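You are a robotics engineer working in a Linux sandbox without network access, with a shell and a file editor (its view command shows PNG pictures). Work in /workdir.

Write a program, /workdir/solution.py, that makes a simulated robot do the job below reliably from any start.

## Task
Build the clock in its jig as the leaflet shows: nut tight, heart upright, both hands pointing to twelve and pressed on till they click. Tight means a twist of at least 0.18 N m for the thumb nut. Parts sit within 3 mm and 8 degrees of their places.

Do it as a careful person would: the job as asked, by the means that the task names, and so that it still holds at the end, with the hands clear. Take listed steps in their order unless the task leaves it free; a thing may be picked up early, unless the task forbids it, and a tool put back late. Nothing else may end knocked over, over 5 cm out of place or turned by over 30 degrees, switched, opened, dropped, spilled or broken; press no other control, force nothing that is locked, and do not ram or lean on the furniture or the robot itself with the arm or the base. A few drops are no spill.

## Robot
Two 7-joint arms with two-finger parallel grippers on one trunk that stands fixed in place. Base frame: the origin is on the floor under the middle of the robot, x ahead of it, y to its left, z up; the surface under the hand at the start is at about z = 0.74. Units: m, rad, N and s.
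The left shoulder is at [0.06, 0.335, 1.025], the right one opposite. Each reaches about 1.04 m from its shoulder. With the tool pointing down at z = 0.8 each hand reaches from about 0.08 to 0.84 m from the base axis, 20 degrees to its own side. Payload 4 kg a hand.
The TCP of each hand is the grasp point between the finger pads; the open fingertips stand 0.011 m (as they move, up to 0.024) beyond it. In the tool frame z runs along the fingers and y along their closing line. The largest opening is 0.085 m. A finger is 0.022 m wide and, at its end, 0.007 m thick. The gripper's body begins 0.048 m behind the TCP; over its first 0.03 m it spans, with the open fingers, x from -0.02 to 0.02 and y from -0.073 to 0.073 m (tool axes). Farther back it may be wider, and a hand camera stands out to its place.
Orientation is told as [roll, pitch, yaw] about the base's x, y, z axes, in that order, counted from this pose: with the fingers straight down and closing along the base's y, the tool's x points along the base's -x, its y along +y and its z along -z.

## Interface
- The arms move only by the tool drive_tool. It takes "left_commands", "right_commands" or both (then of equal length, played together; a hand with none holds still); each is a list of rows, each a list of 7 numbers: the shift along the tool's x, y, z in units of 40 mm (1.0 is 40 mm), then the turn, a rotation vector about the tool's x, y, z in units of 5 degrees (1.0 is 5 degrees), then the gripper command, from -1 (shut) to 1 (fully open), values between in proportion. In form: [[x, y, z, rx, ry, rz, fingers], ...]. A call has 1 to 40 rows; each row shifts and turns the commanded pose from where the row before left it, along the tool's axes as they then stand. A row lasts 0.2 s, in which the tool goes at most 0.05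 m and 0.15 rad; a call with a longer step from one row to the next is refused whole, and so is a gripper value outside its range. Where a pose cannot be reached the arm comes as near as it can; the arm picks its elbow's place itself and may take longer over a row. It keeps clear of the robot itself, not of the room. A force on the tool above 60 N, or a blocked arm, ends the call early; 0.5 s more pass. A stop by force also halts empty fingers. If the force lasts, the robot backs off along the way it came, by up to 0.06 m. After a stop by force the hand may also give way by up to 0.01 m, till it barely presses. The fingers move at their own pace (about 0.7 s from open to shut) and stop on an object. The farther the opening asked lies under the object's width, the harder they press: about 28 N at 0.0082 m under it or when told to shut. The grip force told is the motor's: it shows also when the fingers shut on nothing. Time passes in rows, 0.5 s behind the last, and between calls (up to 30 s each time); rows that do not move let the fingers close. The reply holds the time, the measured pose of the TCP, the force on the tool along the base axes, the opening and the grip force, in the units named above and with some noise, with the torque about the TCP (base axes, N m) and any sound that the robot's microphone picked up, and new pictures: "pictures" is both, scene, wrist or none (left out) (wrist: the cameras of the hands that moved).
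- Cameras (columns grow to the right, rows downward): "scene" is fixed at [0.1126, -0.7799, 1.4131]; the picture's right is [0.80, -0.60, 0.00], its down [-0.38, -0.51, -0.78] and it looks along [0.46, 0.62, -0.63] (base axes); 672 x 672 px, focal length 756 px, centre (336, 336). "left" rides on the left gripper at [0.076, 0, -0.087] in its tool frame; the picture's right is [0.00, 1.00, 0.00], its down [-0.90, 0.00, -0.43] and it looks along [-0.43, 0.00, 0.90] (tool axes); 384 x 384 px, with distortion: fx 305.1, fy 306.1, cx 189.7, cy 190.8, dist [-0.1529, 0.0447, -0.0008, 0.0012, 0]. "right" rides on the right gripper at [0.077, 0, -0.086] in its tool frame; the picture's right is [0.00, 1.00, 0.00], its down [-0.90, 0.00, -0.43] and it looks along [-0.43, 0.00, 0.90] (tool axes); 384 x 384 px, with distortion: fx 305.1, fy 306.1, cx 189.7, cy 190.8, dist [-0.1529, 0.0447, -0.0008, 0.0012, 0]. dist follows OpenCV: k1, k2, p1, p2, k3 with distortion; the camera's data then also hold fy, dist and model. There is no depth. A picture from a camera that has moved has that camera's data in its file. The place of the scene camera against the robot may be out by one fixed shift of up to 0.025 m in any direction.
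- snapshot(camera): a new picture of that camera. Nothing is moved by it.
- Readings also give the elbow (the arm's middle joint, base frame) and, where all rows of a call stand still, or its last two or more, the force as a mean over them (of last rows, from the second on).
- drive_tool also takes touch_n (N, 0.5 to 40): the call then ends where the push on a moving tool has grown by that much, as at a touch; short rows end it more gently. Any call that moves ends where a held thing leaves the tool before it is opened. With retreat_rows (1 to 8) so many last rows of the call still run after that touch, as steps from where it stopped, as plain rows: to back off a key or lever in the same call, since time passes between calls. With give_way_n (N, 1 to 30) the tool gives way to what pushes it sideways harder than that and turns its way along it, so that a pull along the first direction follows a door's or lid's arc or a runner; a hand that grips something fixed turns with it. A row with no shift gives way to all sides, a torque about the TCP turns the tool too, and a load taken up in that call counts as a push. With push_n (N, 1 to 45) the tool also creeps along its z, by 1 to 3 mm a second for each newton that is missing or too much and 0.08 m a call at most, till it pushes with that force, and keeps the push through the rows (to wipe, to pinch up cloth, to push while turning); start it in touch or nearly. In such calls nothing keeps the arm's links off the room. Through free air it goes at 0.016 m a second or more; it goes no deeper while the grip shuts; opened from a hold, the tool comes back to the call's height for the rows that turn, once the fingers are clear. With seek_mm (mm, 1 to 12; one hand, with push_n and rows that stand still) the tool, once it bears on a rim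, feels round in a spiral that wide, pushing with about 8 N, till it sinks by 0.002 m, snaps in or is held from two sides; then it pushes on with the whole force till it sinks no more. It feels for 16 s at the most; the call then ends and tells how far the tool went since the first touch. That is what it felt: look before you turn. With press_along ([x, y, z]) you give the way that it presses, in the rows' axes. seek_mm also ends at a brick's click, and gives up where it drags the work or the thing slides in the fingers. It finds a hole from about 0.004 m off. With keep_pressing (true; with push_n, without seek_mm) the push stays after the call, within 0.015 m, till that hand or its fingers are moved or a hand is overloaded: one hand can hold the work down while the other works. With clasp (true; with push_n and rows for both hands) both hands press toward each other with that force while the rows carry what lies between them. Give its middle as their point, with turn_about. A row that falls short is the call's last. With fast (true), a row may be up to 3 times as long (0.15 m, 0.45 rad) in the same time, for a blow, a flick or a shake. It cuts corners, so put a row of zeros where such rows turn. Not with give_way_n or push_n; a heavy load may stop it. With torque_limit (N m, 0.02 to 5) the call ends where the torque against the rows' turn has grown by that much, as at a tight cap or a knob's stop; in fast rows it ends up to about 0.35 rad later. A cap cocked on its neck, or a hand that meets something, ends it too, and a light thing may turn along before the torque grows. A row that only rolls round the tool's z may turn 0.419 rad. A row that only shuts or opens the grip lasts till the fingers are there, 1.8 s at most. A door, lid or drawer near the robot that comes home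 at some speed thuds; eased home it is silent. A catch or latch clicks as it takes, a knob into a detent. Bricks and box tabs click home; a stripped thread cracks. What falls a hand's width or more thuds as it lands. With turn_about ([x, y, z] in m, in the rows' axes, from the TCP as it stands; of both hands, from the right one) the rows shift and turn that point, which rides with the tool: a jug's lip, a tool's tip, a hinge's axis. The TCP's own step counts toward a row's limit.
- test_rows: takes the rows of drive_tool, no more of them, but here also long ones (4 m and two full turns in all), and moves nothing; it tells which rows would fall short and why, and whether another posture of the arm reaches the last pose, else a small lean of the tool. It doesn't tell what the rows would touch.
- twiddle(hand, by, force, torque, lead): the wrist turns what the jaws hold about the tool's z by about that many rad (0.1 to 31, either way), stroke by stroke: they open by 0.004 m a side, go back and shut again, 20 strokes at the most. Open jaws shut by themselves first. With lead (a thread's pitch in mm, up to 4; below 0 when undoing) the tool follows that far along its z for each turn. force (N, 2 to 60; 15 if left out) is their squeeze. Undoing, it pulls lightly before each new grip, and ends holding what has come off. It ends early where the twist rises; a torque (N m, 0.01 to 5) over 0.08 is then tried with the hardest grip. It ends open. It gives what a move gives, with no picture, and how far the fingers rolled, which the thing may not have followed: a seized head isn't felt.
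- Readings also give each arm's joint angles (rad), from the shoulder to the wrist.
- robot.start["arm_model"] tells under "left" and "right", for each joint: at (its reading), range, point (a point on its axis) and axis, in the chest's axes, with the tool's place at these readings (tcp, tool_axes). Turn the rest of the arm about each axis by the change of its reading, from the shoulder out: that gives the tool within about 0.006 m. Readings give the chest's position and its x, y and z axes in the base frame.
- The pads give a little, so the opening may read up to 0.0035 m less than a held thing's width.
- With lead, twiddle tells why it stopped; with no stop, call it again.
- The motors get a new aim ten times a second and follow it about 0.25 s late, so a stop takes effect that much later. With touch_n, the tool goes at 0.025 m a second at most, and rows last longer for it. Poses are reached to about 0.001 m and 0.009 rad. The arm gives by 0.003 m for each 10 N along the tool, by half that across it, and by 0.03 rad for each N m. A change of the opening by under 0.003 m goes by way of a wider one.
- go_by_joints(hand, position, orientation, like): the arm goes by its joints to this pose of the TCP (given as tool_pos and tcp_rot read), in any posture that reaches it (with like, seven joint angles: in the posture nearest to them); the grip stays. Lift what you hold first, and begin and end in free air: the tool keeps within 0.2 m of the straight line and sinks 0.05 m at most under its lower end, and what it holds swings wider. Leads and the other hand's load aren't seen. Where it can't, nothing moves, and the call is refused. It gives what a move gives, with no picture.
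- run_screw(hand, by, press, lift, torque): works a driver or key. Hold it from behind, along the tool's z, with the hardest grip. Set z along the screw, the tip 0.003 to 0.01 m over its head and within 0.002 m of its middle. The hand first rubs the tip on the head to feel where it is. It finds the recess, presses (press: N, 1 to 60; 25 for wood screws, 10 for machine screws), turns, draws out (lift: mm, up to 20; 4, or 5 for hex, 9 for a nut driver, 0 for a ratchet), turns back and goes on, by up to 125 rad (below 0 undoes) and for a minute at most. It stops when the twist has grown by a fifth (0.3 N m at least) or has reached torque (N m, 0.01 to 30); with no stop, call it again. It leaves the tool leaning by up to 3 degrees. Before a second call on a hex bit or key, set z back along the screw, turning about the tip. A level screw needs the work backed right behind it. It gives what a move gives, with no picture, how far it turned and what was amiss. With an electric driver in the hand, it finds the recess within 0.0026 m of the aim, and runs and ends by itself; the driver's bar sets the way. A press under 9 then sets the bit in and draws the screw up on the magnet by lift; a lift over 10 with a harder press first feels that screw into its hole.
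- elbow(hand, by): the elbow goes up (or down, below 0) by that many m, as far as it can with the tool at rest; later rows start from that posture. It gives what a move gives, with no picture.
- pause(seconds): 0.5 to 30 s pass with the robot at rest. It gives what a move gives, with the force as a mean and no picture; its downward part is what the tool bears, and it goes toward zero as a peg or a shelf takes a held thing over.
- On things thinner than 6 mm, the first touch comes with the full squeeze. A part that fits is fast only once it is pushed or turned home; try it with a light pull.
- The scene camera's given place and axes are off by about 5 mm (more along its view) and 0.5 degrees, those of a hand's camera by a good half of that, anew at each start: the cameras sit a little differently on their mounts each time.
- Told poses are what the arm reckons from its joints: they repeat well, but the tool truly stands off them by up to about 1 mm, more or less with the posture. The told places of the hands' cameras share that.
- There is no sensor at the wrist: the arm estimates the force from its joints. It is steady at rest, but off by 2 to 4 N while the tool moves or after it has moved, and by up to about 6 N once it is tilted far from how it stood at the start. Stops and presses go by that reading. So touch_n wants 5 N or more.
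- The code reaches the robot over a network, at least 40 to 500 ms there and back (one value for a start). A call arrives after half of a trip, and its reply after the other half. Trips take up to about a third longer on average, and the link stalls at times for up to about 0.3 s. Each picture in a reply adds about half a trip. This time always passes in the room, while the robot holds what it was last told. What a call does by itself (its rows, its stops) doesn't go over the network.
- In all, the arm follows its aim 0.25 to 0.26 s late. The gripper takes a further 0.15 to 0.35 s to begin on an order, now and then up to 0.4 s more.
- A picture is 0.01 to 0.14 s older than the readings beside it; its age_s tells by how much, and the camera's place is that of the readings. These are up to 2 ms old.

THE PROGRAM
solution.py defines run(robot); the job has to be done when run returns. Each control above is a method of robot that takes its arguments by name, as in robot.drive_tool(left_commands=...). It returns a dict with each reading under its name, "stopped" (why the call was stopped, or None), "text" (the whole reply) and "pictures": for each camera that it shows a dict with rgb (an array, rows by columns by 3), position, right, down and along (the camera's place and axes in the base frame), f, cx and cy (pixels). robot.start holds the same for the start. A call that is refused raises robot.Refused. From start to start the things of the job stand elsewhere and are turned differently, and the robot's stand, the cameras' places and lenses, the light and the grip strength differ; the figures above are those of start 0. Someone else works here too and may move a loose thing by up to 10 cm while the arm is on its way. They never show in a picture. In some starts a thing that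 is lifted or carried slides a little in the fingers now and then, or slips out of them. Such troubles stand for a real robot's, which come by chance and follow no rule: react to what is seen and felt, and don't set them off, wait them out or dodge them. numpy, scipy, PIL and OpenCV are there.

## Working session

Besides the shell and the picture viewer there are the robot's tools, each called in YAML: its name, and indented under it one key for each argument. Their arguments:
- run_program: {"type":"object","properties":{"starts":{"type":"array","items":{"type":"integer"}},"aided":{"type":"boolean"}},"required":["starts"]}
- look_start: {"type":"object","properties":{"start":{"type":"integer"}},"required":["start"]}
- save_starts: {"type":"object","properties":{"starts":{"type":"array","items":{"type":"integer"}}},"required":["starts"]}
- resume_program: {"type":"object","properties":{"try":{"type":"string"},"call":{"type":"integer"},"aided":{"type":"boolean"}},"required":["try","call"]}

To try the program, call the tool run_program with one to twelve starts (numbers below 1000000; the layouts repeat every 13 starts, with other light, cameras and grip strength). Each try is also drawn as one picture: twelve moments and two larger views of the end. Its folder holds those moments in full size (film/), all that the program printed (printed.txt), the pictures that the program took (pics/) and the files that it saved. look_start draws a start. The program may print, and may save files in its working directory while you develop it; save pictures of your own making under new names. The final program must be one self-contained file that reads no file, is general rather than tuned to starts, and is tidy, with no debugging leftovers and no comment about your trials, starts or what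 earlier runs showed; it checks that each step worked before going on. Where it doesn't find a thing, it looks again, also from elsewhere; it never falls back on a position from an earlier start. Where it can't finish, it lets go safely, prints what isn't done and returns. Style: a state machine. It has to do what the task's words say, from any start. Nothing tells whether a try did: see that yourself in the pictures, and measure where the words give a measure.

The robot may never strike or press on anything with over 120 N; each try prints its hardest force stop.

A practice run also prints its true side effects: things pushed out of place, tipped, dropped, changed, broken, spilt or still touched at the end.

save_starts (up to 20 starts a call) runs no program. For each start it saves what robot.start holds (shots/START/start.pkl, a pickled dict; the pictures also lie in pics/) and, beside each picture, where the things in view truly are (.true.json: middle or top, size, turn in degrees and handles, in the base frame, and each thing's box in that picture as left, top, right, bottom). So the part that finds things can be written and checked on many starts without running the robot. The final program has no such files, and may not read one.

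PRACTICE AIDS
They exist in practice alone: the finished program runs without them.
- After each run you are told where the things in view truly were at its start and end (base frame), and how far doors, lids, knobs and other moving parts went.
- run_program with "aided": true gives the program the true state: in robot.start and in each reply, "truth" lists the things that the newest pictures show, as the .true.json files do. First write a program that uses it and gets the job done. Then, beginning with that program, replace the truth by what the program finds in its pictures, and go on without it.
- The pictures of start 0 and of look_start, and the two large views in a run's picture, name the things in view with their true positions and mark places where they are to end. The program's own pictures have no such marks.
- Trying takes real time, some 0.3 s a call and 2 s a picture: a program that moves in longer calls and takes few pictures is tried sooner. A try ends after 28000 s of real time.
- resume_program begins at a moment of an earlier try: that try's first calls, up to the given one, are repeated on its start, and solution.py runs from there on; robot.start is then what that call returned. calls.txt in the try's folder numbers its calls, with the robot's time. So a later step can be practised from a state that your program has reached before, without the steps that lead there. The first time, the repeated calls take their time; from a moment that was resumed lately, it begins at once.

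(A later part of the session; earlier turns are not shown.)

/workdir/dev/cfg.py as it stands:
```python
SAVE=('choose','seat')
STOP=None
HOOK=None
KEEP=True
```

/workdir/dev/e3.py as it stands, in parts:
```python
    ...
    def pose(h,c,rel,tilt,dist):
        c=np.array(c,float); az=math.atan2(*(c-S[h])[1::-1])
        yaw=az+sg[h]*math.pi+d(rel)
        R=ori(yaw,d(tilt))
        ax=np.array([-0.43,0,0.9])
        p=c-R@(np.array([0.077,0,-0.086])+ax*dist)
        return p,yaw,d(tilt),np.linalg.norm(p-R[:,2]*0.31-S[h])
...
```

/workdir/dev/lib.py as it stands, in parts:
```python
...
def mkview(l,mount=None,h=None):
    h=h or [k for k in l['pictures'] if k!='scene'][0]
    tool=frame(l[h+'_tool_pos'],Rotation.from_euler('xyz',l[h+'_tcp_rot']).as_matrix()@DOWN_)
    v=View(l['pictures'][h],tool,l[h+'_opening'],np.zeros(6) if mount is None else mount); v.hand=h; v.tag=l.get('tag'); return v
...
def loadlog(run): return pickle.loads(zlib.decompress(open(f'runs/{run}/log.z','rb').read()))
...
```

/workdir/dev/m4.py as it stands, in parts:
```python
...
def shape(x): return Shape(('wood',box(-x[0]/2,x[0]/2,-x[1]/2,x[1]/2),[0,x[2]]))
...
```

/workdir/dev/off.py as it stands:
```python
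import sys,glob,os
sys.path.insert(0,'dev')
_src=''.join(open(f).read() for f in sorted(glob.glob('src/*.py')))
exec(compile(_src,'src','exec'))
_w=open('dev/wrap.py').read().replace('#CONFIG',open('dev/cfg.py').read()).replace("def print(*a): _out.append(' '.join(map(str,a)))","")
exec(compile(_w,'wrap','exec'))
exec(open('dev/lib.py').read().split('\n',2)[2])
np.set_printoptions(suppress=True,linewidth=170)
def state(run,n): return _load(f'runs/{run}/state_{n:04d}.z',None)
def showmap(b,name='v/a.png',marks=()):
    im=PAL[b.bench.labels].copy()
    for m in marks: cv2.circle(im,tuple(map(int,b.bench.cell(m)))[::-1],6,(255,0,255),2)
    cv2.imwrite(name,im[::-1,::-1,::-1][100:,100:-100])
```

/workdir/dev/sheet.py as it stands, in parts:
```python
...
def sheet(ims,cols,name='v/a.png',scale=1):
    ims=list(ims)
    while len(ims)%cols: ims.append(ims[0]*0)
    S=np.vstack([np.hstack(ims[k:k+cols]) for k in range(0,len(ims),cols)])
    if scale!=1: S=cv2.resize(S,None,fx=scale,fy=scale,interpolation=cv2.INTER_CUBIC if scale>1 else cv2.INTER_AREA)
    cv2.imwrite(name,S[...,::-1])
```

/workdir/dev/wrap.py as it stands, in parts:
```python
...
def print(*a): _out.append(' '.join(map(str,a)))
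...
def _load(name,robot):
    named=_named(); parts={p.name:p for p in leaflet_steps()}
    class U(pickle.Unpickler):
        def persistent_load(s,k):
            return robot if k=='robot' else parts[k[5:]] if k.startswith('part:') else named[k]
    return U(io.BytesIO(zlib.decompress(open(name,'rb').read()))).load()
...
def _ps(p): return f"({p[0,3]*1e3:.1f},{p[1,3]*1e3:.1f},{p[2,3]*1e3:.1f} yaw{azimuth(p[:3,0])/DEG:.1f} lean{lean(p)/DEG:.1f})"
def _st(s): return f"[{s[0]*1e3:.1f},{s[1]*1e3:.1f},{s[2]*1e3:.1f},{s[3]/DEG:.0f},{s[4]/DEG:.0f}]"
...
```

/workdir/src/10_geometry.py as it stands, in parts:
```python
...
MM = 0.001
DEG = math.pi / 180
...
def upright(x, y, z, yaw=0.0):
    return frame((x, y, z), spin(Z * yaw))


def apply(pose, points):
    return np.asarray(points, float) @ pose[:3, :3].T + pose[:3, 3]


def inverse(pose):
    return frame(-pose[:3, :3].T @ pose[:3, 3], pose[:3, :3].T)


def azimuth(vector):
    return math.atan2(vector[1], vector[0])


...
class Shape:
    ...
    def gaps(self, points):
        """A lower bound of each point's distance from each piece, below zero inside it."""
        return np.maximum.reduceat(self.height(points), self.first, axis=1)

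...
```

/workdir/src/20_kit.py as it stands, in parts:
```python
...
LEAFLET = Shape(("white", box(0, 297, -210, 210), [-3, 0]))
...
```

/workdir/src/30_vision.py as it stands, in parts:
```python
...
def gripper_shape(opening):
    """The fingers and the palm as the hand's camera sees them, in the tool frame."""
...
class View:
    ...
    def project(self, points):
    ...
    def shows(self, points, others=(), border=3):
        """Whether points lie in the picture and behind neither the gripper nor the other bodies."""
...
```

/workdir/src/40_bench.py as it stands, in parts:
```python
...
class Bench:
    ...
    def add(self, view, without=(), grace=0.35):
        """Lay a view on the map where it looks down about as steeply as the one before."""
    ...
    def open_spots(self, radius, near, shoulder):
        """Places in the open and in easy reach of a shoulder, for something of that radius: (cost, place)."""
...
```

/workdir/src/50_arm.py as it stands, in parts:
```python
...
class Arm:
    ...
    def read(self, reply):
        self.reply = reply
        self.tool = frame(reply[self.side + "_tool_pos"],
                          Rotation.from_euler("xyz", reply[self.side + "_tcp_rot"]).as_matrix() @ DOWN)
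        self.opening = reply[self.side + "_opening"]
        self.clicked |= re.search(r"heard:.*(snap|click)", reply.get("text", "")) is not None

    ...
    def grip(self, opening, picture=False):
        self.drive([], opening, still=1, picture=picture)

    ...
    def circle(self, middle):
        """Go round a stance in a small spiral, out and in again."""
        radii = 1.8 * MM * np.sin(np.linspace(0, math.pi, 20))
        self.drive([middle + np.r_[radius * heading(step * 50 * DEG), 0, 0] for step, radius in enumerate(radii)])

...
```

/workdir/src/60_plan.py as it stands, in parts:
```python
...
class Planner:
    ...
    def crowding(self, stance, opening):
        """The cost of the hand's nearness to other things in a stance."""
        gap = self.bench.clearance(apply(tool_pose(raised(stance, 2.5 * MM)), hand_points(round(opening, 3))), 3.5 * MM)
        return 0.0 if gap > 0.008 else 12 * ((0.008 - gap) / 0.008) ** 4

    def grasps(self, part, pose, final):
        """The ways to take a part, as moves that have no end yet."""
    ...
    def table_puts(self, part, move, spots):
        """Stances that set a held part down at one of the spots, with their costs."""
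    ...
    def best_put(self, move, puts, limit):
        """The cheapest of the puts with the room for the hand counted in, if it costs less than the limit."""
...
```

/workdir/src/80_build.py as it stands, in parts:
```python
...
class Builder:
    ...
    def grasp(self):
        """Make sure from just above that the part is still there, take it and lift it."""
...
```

View /workdir/v/a.png

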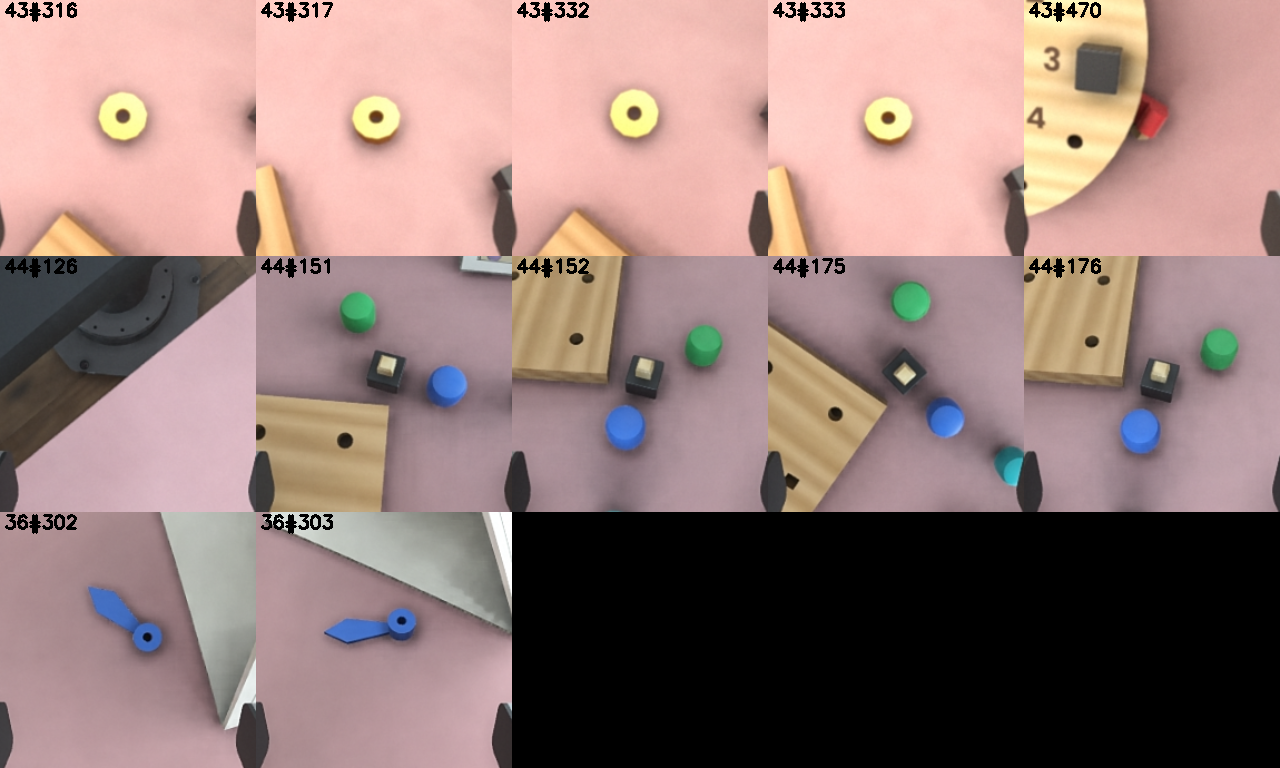

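```bash
cd /workdir && grep -A1 "plan hour hand" runs/016_start10/debug.txt | cut -c1-150; cat > /tmp/a.py <<'E'
exec(open('dev/off.py').read())
b=state('017_start36',306)
part=b.part; pose=upright(.8585,.0948,.74,33.4*DEG)
print(part.name,_ps(b.bench.leaflet),[a.shoulder.round(3) for a in b.arms])
b.bench.add(b.views[0],without=[(part.shape,pose)])
P=b.planner
ms=sorted(P.grasps(part,pose,False),key=lambda m:m.cost)
print(len(ms),sum(m.cost<25 for m in ms))
rows=[]
spots=b.bench.open_spots(part.shape.radius,pose[:2,3],b.arms[0].shoulder)
for m in ms:
    if m.cost>25: break
    c=P.crowding(m.grasp,m.width+5*MM)
    g=min(gripper_shape(round(o,3)).gaps(apply(m.hold,part.shape.wire)).min()-k for o,k in((m.width+9*MM,MM),(m.width+3*MM,0)))
    rows.append((m.cost+c,m,c,g))
rows.sort(key=lambda r:r[0])
seen=set()
for t,m,c,g in rows:
    k=(m.grip.angle,m.arm.side,round(m.grasp[3],1),round(m.grasp[4],2))
    if k in seen: continue
    seen.add(k)
    o=P.best_put(m,P.table_puts(part,m,spots),100)
    print(round(t,1),m.grip.angle,m.arm.side,_st(m.grasp),'crowd',round(c,1),'gap',round(g*1e3,1),'put',o and round(o[0],1))
    if len(seen)>11: break
E
python3 /tmp/a.py
```

```text
#311 t1163.6 plan hour hand (1833)
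   cost 20.50 left grasp[846.3,100.8,766.5,160,45] put[548.8,-383.5,766.5,150,45] w15.9 op20.9 final False 0.3s
--
#323 t1206.7 plan hour hand (1892)
   cost 0.07 right grasp[562.1,-392.6,765.8,-163,0] put[615.8,-177.9,819.8,-191,0] w15.9 op24.9 final True 0.1s
hour hand (794.6,-146.1,739.7 yaw-0.1 lean60.0) [array([ 0.059, -0.335,  1.025]), array([0.06 , 0.335, 1.025])]
1748 98
380.0 36 left [849.0,98.4,766.5,159,45] crowd 375.6 gap 0.8 put 1.6
457.6 36 left [849.2,98.3,767.4,159,38] crowd 454.5 gap 1.7 put 1.3
625.9 36 left [851.7,97.3,767.9,159,32] crowd 623.0 gap 1.1 put 1.1
842.5 52 right [844.7,95.9,764.5,-185,55] crowd 839.4 gap 1.8 put 1.7
894.0 52 right [845.6,95.8,766.5,-185,45] crowd 889.7 gap 1.8 put 1.2
894.1 52 left [845.6,95.8,766.5,175,45] crowd 889.7 gap 1.8 put 1.5
959.7 52 left [848.6,95.6,767.4,175,38] crowd 956.6 gap 1.8 put 1.2
1019.3 52 left [851.3,95.4,767.9,175,32] crowd 1016.4 gap 1.8 put 1.0
1034.3 52 left [849.2,95.5,768.1,175,22] crowd 1030.7 gap 1.8 put 0.7
1242.1 36 left [849.8,98.1,768.1,159,22] crowd 1238.6 gap 1.8 put 0.7
1896.4 66 left [851.4,93.6,767.9,189,32] crowd 1893.5 gap 1.9 put 1.0
1909.9 66 left [851.2,93.6,767.4,189,38] crowd 1907.1 gap 1.9 put 1.2
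```

```bash
cd /workdir && cat > /tmp/a.py <<'E'
exec(open('dev/off.py').read())
R={}
for r in sorted(glob.glob('runs/01[3567]_*')):
    f=sorted(glob.glob(r+'/state_*.z'))
    if not f: continue
    b=_load(f[0],None); k=int(r.split('start')[1])%13
    d=inverse(b.bench.jig)@b.bench.leaflet
    R.setdefault(k,[]).append(f"({d[0,3]*1e3:.0f},{d[1,3]*1e3:.0f},{azimuth(d[:3,1])/DEG-90:.1f})")
    R[k][0:0]=[] if len(R[k])>1 else [f"jig y {b.bench.jig[1,3]*1e3:.0f}"]
for k in sorted(R): print(k,*R[k])
b=state('017_start36',306)
ims=[]
L={l['n']:l for l in loadlog('017_start36')}; MT={a.side:a.mount for a in b.arms}
vs=[v for _,v in b.overview if v.shows(apply(b.bench.leaflet,LEAFLET.wire)).mean()>0.15]+[mkview(L[n],MT['left']) for n in (302,303)]
for v in vs:
    im=np.uint8(v.rgb).copy()
    P=apply(b.bench.leaflet,np.vstack([LEAFLET.ends[:,0]*s+LEAFLET.ends[:,1]*(1-s) for s in np.linspace(0,1,40)]))
    for u in v.project(P[((P-v.eye)@v.pose[:3,2])>0.02]): cv2.circle(im,tuple(map(int,u.round())),1,(0,0,255),-1)
    ims.append(cv2.resize(im,(320,320)))
sheet(ims,4)
E
python3 /tmp/a.py
```

```text
0 jig y -181 (194,-21,0.7) (194,-21,0.4)
1 jig y -180 (184,24,1.1) (186,19,0.7)
2 jig y -30 (182,-30,1.0) (184,-27,1.4) (183,-31,1.1)
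3 jig y -281 (199,-0,-0.4) (199,0,-0.2) (199,-17,-0.0)
4 jig y -179 (200,10,-0.1) (199,10,-0.0)
5 jig y -131 (184,-18,1.2) (183,-8,1.3) (184,-20,1.3) (186,-12,0.2)
6 jig y -281 (191,-16,-0.5) (191,-17,-0.3)
7 jig y -181 (198,1,0.5) (199,10,0.2) (200,11,-0.2)
8 jig y -280 (197,-2,-0.2) (199,-24,-0.4) (199,-21,-0.0)
9 jig y -79 (198,7,1.2) (198,-10,0.5) (200,8,0.0)
10 jig y -181 (179,32,0.4) (180,29,0.3) (181,34,-0.1)
11 jig y -280 (199,-0,-0.1) (199,-1,-0.1) (199,2,1.2)
12 jig y -180 (195,-9,0.2) (195,-8,0.5)
```

View /workdir/v/a.png

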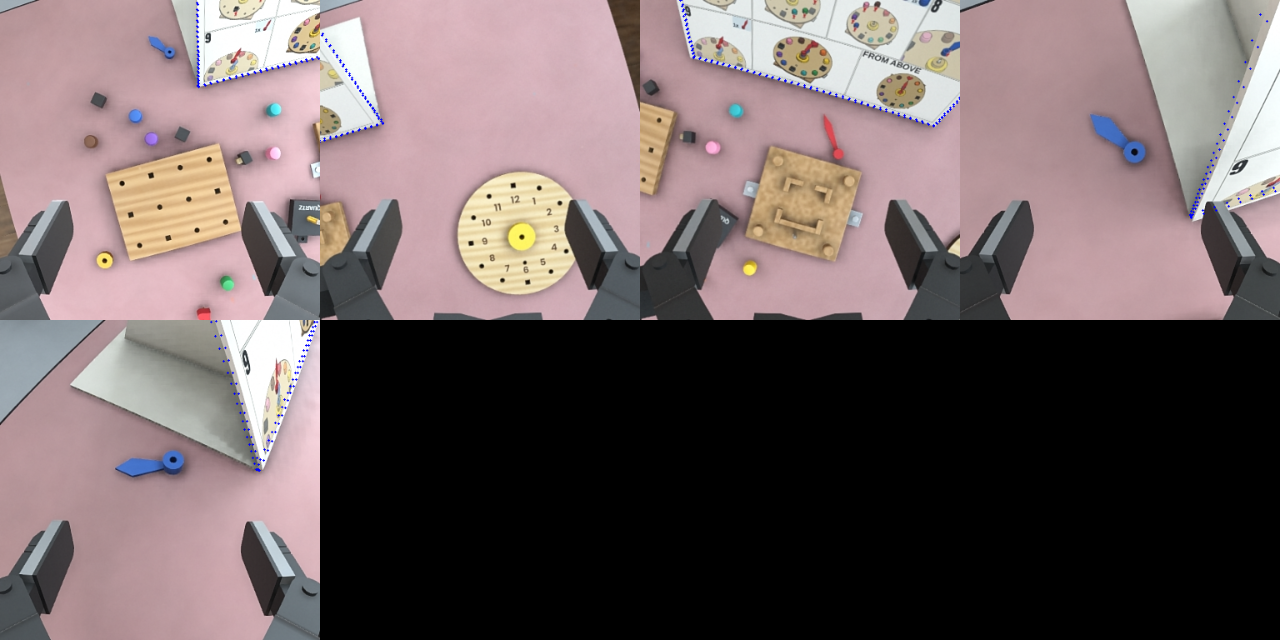

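```bash
cd /workdir && wc -l src/*.py && cat src/10_geometry.py src/20_kit.py
```

```text
  166 src/10_geometry.py
  140 src/20_kit.py
  158 src/30_vision.py
  239 src/35_fit.py
  172 src/40_bench.py
  277 src/50_arm.py
  187 src/60_plan.py
  511 src/80_build.py
 1850 total
import itertools
import math
import re
from collections import Counter
from dataclasses import dataclass
from enum import Enum, auto
from functools import cache, cached_property

import cv2
import numpy as np
from scipy.spatial.transform import Rotation

MM = 0.001
DEG = math.pi / 180
TURN = 2 * math.pi
TABLE_HEIGHT = 0.74
X, Y, Z = np.eye(3)


# ---------------------------------------------------------------- geometry

def spin(vector):
    """Rotation matrix of a rotation vector."""
    return cv2.Rodrigues(np.asarray(vector, float))[0]


def spin_vector(rotation):
    """Rotation vector of a rotation matrix."""
    return Rotation.from_matrix(rotation).as_rotvec()


def frame(origin=(0, 0, 0), axes=None):
    """A 4 x 4 pose."""
    pose = np.eye(4)
    pose[:3, 3] = origin
    if axes is not None:
        pose[:3, :3] = axes
    return pose


def upright(x, y, z, yaw=0.0):
    return frame((x, y, z), spin(Z * yaw))


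def apply(pose, points):
    return np.asarray(points, float) @ pose[:3, :3].T + pose[:3, 3]


def inverse(pose):
    return frame(-pose[:3, :3].T @ pose[:3, 3], pose[:3, :3].T)


def azimuth(vector):
    return math.atan2(vector[1], vector[0])


def heading(angle):
    return np.array([math.cos(angle), math.sin(angle), 0.0])


def wrap(angle, period=TURN):
    return (angle + period / 2) % period - period / 2


def lean(pose):
    """Angle between a pose's z and the vertical."""
    return math.acos(np.clip(pose[2, 2], -1, 1))


def norm(vector):
    return float(np.linalg.norm(vector))


def unit(vectors):
    return vectors / np.maximum(np.linalg.norm(vectors, axis=-1, keepdims=True), 1e-12)


def ring(radius, x=0.0, y=0.0, corners=32):
    angles = np.arange(corners) * TURN / corners
    return np.c_[x + radius * np.cos(angles), y + radius * np.sin(angles)]


def box(x0, x1, y0, y1):
    return np.array([[x0, y0], [x1, y0], [x1, y1], [x0, y1]], float)


def square(side, x=0.0, y=0.0):
    return box(x - side / 2, x + side / 2, y - side / 2, y + side / 2)


class Shape:
    """A body made of convex pieces.

    A piece is (paint, outline, levels), in mm: an anticlockwise outline, raised through levels
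    that are a height or a (height, scale of the outline).
    """

    def __init__(self, *pieces):
        self.paints = [piece[0] for piece in pieces]
        self.corners, planes, ends, faces, owner = [], [], [], [], []
        for index, (_, outline, levels) in enumerate(pieces):
            outline = np.asarray(outline, float)
            middle, n, first = outline.mean(0), len(outline), sum(map(len, planes))
            levels = [level if isinstance(level, tuple) else (level, 1.0) for level in levels]
            low = np.array([np.c_[middle + (outline - middle) * s, np.full(n, z)] for z, s in levels]) * MM
            beside = np.roll(low, -1, 1)
            normals = unit(np.cross(beside[:-1] - low[:-1], low[1:] - low[:-1])).reshape(-1, 3)
            sides = np.c_[normals, -(normals * low[:-1].reshape(-1, 3)).sum(1)]
            planes.append(np.vstack([sides, [0, 0, -1, low[0, 0, 2]], [0, 0, 1, -low[-1, 0, 2]]]))
            side = first + np.arange(len(sides)).reshape(-1, n)
            band = np.vstack([np.full(n, first + len(sides)), side, np.full(n, first + len(sides) + 1)])
            ends += [np.stack([low, beside], 2).reshape(-1, 2, 3), np.stack([low[:-1], low[1:]], 2).reshape(-1, 2, 3)]
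            faces += [np.c_[band[:-1].ravel(), band[1:].ravel()], np.c_[side.ravel(), np.roll(side, 1, 1).ravel()]]
            owner += [index] * (2 * len(sides) + n)
            self.corners.append(low.reshape(-1, 3))
        self.first = np.cumsum([0] + [len(p) for p in planes[:-1]])
        self.planes, self.ends, self.faces = np.vstack(planes), np.vstack(ends), np.vstack(faces)
        self.owner = np.array(owner)
        self.sharp = (self.planes[self.faces[:, 0], :3] * self.planes[self.faces[:, 1], :3]).sum(1) < 0.7
        self.points = np.vstack(self.corners)
        self.middle = self.corners[0].mean(0)
        self.radius = np.linalg.norm(self.points[:, :2], axis=1).max()

    @cached_property
    def wire(self):
        """Points along all edges, 3 mm apart or so."""
        shares = np.linspace(0, 1, 24)[:, None, None]
        points = (self.ends[:, 0] * shares + self.ends[:, 1] * (1 - shares)).reshape(-1, 3)
        return points[np.unique(np.round(points / (3 * MM)), axis=0, return_index=True)[1]]

    def height(self, points):
        """Signed distance of points from every face's plane."""
        return points @ self.planes[:, :3].T + self.planes[:, 3]

    def gaps(self, points):
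        """A lower bound of each point's distance from each piece, below zero inside it."""
        return np.maximum.reduceat(self.height(points), self.first, axis=1)

    def hides(self, eye, points, swell=-0.05 * MM):
        """Whether the body stands between the eye and each point."""
        start, end = self.height(eye[None]) - swell, self.height(points) - swell
        crossing = start / np.where(np.abs(start - end) < 1e-12, 1e-12, start - end)
        enter = np.where(start > 0, np.where(end < 0, crossing, 2.0), 0.0)
        leave = np.where((start <= 0) & (end > 0), crossing, 1.0)
        return (np.maximum.reduceat(enter, self.first, axis=1)
                < np.minimum.reduceat(leave, self.first, axis=1)).any(1)

    def edges(self, eye, spacing):
        """Evenly spaced places on the edges that the eye sees: (edge numbers, fractions along them)."""
        front = (self.height(eye[None])[0] > 0)[self.faces]
        seen = np.flatnonzero((front[:, 0] != front[:, 1]) | (front.all(1) & self.sharp))
        along = self.ends[seen, 1] - self.ends[seen, 0]
        length = np.linalg.norm(np.cross(along, unit(self.ends[seen, 0] - eye)), axis=1) + 1e-9
        total = np.cumsum(length)
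        marks = np.arange(spacing / 2, total[-1], spacing)
        which = np.searchsorted(total, marks)
        edge, fraction = seen[which], 1 - (total[which] - marks) / length[which]
        points = self.on_edges(edge, fraction)
        gaps = self.gaps(points)
        gaps[np.arange(len(edge)), self.owner[edge]] = 1.0
        keep = (gaps.min(1) > 0.05 * MM) & ~self.hides(eye, points)
        return edge[keep], fraction[keep]

    def on_edges(self, edge, fraction):
        return self.ends[edge, 0] + (self.ends[edge, 1] - self.ends[edge, 0]) * fraction[:, None]


# ---------------------------------------------------------------- the kit
# Each body has its origin under its middle, z up and x toward twelve o'clock. Sizes are in mm.

def stem(outline):
    return "wood", outline, [(0, 0.75), 1.2, 9]


def lobe(side):
    points = np.vstack([ring(5.95, 3.3, side * 5.7, 24), [-10.8, 0]])
    return "red", cv2.convexHull(np.float32(points))[:, 0], [8.5, 22]


def clock_hand(paint, height, width, length, thickness):
    blade = [(3, -2.5), (0.7 * length, -width), (length, 0), (0.7 * length, width), (3, 2.5)]
    return [(paint, ring(7.95), [0, height]), (paint, blade, [0.3, thickness])]


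def hole(outline, height):
    return "hole", outline, [height + 0.06, height + 0.1]


def hour_place(hour):
    return 80 * heading(-hour * 30 * DEG)[:2]


def jig_shape():
    pieces = [("wood", square(149), [0, 10]), ("wood", box(-36.3, -28.6, -28.6, 28.6), [10, 20]),
              ("steel", ring(2.3, -46, 0, 12), [10, 35])]
    for side in (1, -1):
        pieces.append(("white", box(-11, 11, *sorted((side * 74, side * 95))), [0, 2.5]))
        pieces.append(("wood", box(28.6, 36.3, *sorted((side * 9.7, side * 28.6))), [10, 20]))
        for end in (1, -1):
            pieces.append(("wood", box(*sorted((end * 14.3, end * 36.3)), *sorted((side * 28.6, side * 36.3))), [10, 20]))
            pieces.append(("wood", ring(8, end * 56, side * 56, 24), [10, 26]))
    return Shape(*pieces)


def dial_shape():
    holes = [hole(ring(3.9, *hour_place(h), 16) if h % 3 else square(7.95, *hour_place(h)), 10) for h in range(12)]
    return Shape(("wood", ring(100, corners=72), [0, 10]), ("yellow", ring(21), [9.5, 19.3]),
                 hole(ring(3.2, -46, 0, 16), 10), hole(ring(4.1, corners=16), 19.3), *holes)


JIG, DIAL = jig_shape(), dial_shape()
PLAIN_DIAL = Shape(("wood", ring(100, corners=72), [0, 10]), ("yellow", ring(21), [9.5, 19.3]))
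BOARD = Shape(("wood", box(-70, 70, -90, 90), [0, 14]),
              *(hole(ring(3.9, x, y, 16), 14) for x in (-50, 0, 50) for y in (-69, -23, 23, 69)))
LEAFLET = Shape(("white", box(0, 297, -210, 210), [-3, 0]))
BEHIND_LEAFLET = Shape(("white", box(-5, 305, -213, 213), [-260, 2]))
LEAFLET_FROM_JIG = frame((0.194, 0, 0), spin(Y * -60 * DEG))
MOVEMENT = Shape(("black", square(56), [0, 16.3]), ("black", box(27, 44, -8.5, 8.5), [0, 4]),
                 ("brass", ring(4, corners=12), [16, 43]), ("white", ring(2.8, corners=12), [42, 57]),
                 ("brass", ring(1.4, corners=8), [56, 62]))
NUT = Shape(("brass", ring(13, corners=12), [0, 9.3]), hole(ring(4.1, corners=16), 9.3))
SQUARE = Shape(("black", square(17.7), [8.6, 21.7]), stem(square(7.6)))
HEART = Shape(lobe(1), lobe(-1), stem(square(7.6)))
HOUR_HAND = Shape(*clock_hand("blue", 10.2, 7.9, 46, 3), hole(ring(2.3, corners=12), 10))
MINUTE_HAND = Shape(*clock_hand("red", 12, 6, 68, 2.2))


def round_peg(paint):
    return Shape((paint, ring(9.9), [8.5, 19.6, (22.5, 0.86), (23.4, 0.3)]), stem(ring(3.85, corners=16)))


def tipped(directions, leans):
    """The turns of a part that leans by each angle toward each of its own directions; both in degrees."""
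    return [spin(heading((direction + 90) * DEG) * angle * DEG) for angle in leans
            for direction in directions[:1 if angle in (0, 180) else None]]


@dataclass
class Grip:
    """A way for the pads to hold a part."""

    angle: float            # direction (degrees) of the closing line in the part; None if any will do
    band: tuple             # the pads touch between these heights (mm)
    pieces: tuple = (0,)    # the pieces of its shape that they touch
    anchor: tuple = (0, 0)  # the middle of the touch (mm), seen from above
    seats: bool = True      # whether it can be seated so


@dataclass(eq=False)
class Part:
    name: str
    kind: str
    shape: Shape
    period: float           # the turn about its axis after which it is the same; 0 if it is round
    rests: list             # the ways it can lie
    grips: list
    tilts: tuple            # least and most tilt (degrees) of the tool that seats it
    seat: float             # height (mm) of its place above the underside of the dial
    entry: float            # how far (mm) above its place it first meets the clock
    force: float            # the push (N) that takes it home
    basin: float = 45       # let go leaning by less than this (degrees), it comes to rest upright
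    hour: int = 0

    @property
    def paint(self):
        return self.shape.paints[0]

    def span(self, grip, turn):
        """From where to where the part, so turned in the tool frame, reaches along the closing line."""
        across = np.vstack([self.shape.corners[piece] for piece in grip.pieces]) @ turn[1]
        return across.min(), across.max()

    def difference(self, one, other):
        """Angle between two poses, the part's symmetry left out."""
        tip = math.acos(np.clip(one[:3, 2] @ other[:3, 2], -1, 1))
        if not self.period:
            return tip
        return max(tip, abs(wrap(azimuth(other[:3, :3].T @ one[:3, 0]), self.period)))


def peg(name, shape, period, sides, grips, hour):
    return Part(f"{name} peg at {hour}", "peg", shape, period, tipped(sides, (0, 24, 48, 90, 180)), grips,
                tilts=(-35, 40), seat=1.5, entry=8.5, force=8, basin=3, hour=hour)


def hand(name, shape, height, seat):
    grips = [Grip(angle, (0, height), seats=abs(angle - 90) < 20) for angle in (78, 90, 102, 66, 114, 52, 128, 36, 144)]
    grips.append(Grip(0, (0, 7), (0, 1), seats=False))
    return Part(name, "hand", shape, TURN, tipped([90, -90], [0, 90, 180]), grips,
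                tilts=(-12, 12), seat=seat, entry=45.7 - seat, force=8, basin=35)


def leaflet_steps():
    """The parts in the order in which the leaflet adds them."""
    edges = [Grip(90 - angle, (0, 16.3), anchor=20 * side * heading(angle * DEG)[:2], seats=False)
             for angle in (0, 90) for side in (1, -1)]
    colours = (("teal", 5), ("green", 4), ("yellow", 2), ("orange", 1), ("brown", 11), ("pink", 10), ("purple", 8), ("blue", 7))
    return [Part("movement", "movement", MOVEMENT, TURN, tipped([90, 180, 270], [0, 90]) + tipped([0, 90, 180, 270], [122]),
                 [Grip(90, (0, 16.3)), *edges], tilts=(-12, 32), seat=-16.3, entry=10, force=8),
            Part("dial", "dial", DIAL, TURN, [], [Grip(None, (10, 19.3), (1,))], tilts=(-12, 25), seat=0, entry=45.7, force=8),
            Part("thumb nut", "nut", NUT, TURN / 12, tipped([15], [0, 90]), [Grip(None, (0, 9.3))],
                 tilts=(-25, 32), seat=25.3, entry=20.4, force=4),
            *(peg("square", SQUARE, TURN / 4, [0], [Grip(angle, (8.5, 22)) for angle in (0, 90)], hour) for hour in (3, 6, 9)),
            peg("heart", HEART, TURN, range(0, 360, 45), [Grip(angle, (8.5, 22), (0, 1)) for angle in (0, 45, 90, 135)], 12),
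            *(peg(paint, round_peg(paint), 0, [0], [Grip(None, (8.5, 21))], hour) for paint, hour in colours),
            hand("hour hand", HOUR_HAND, 10, 29.3), hand("minute hand", MINUTE_HAND, 12, 40)]
```

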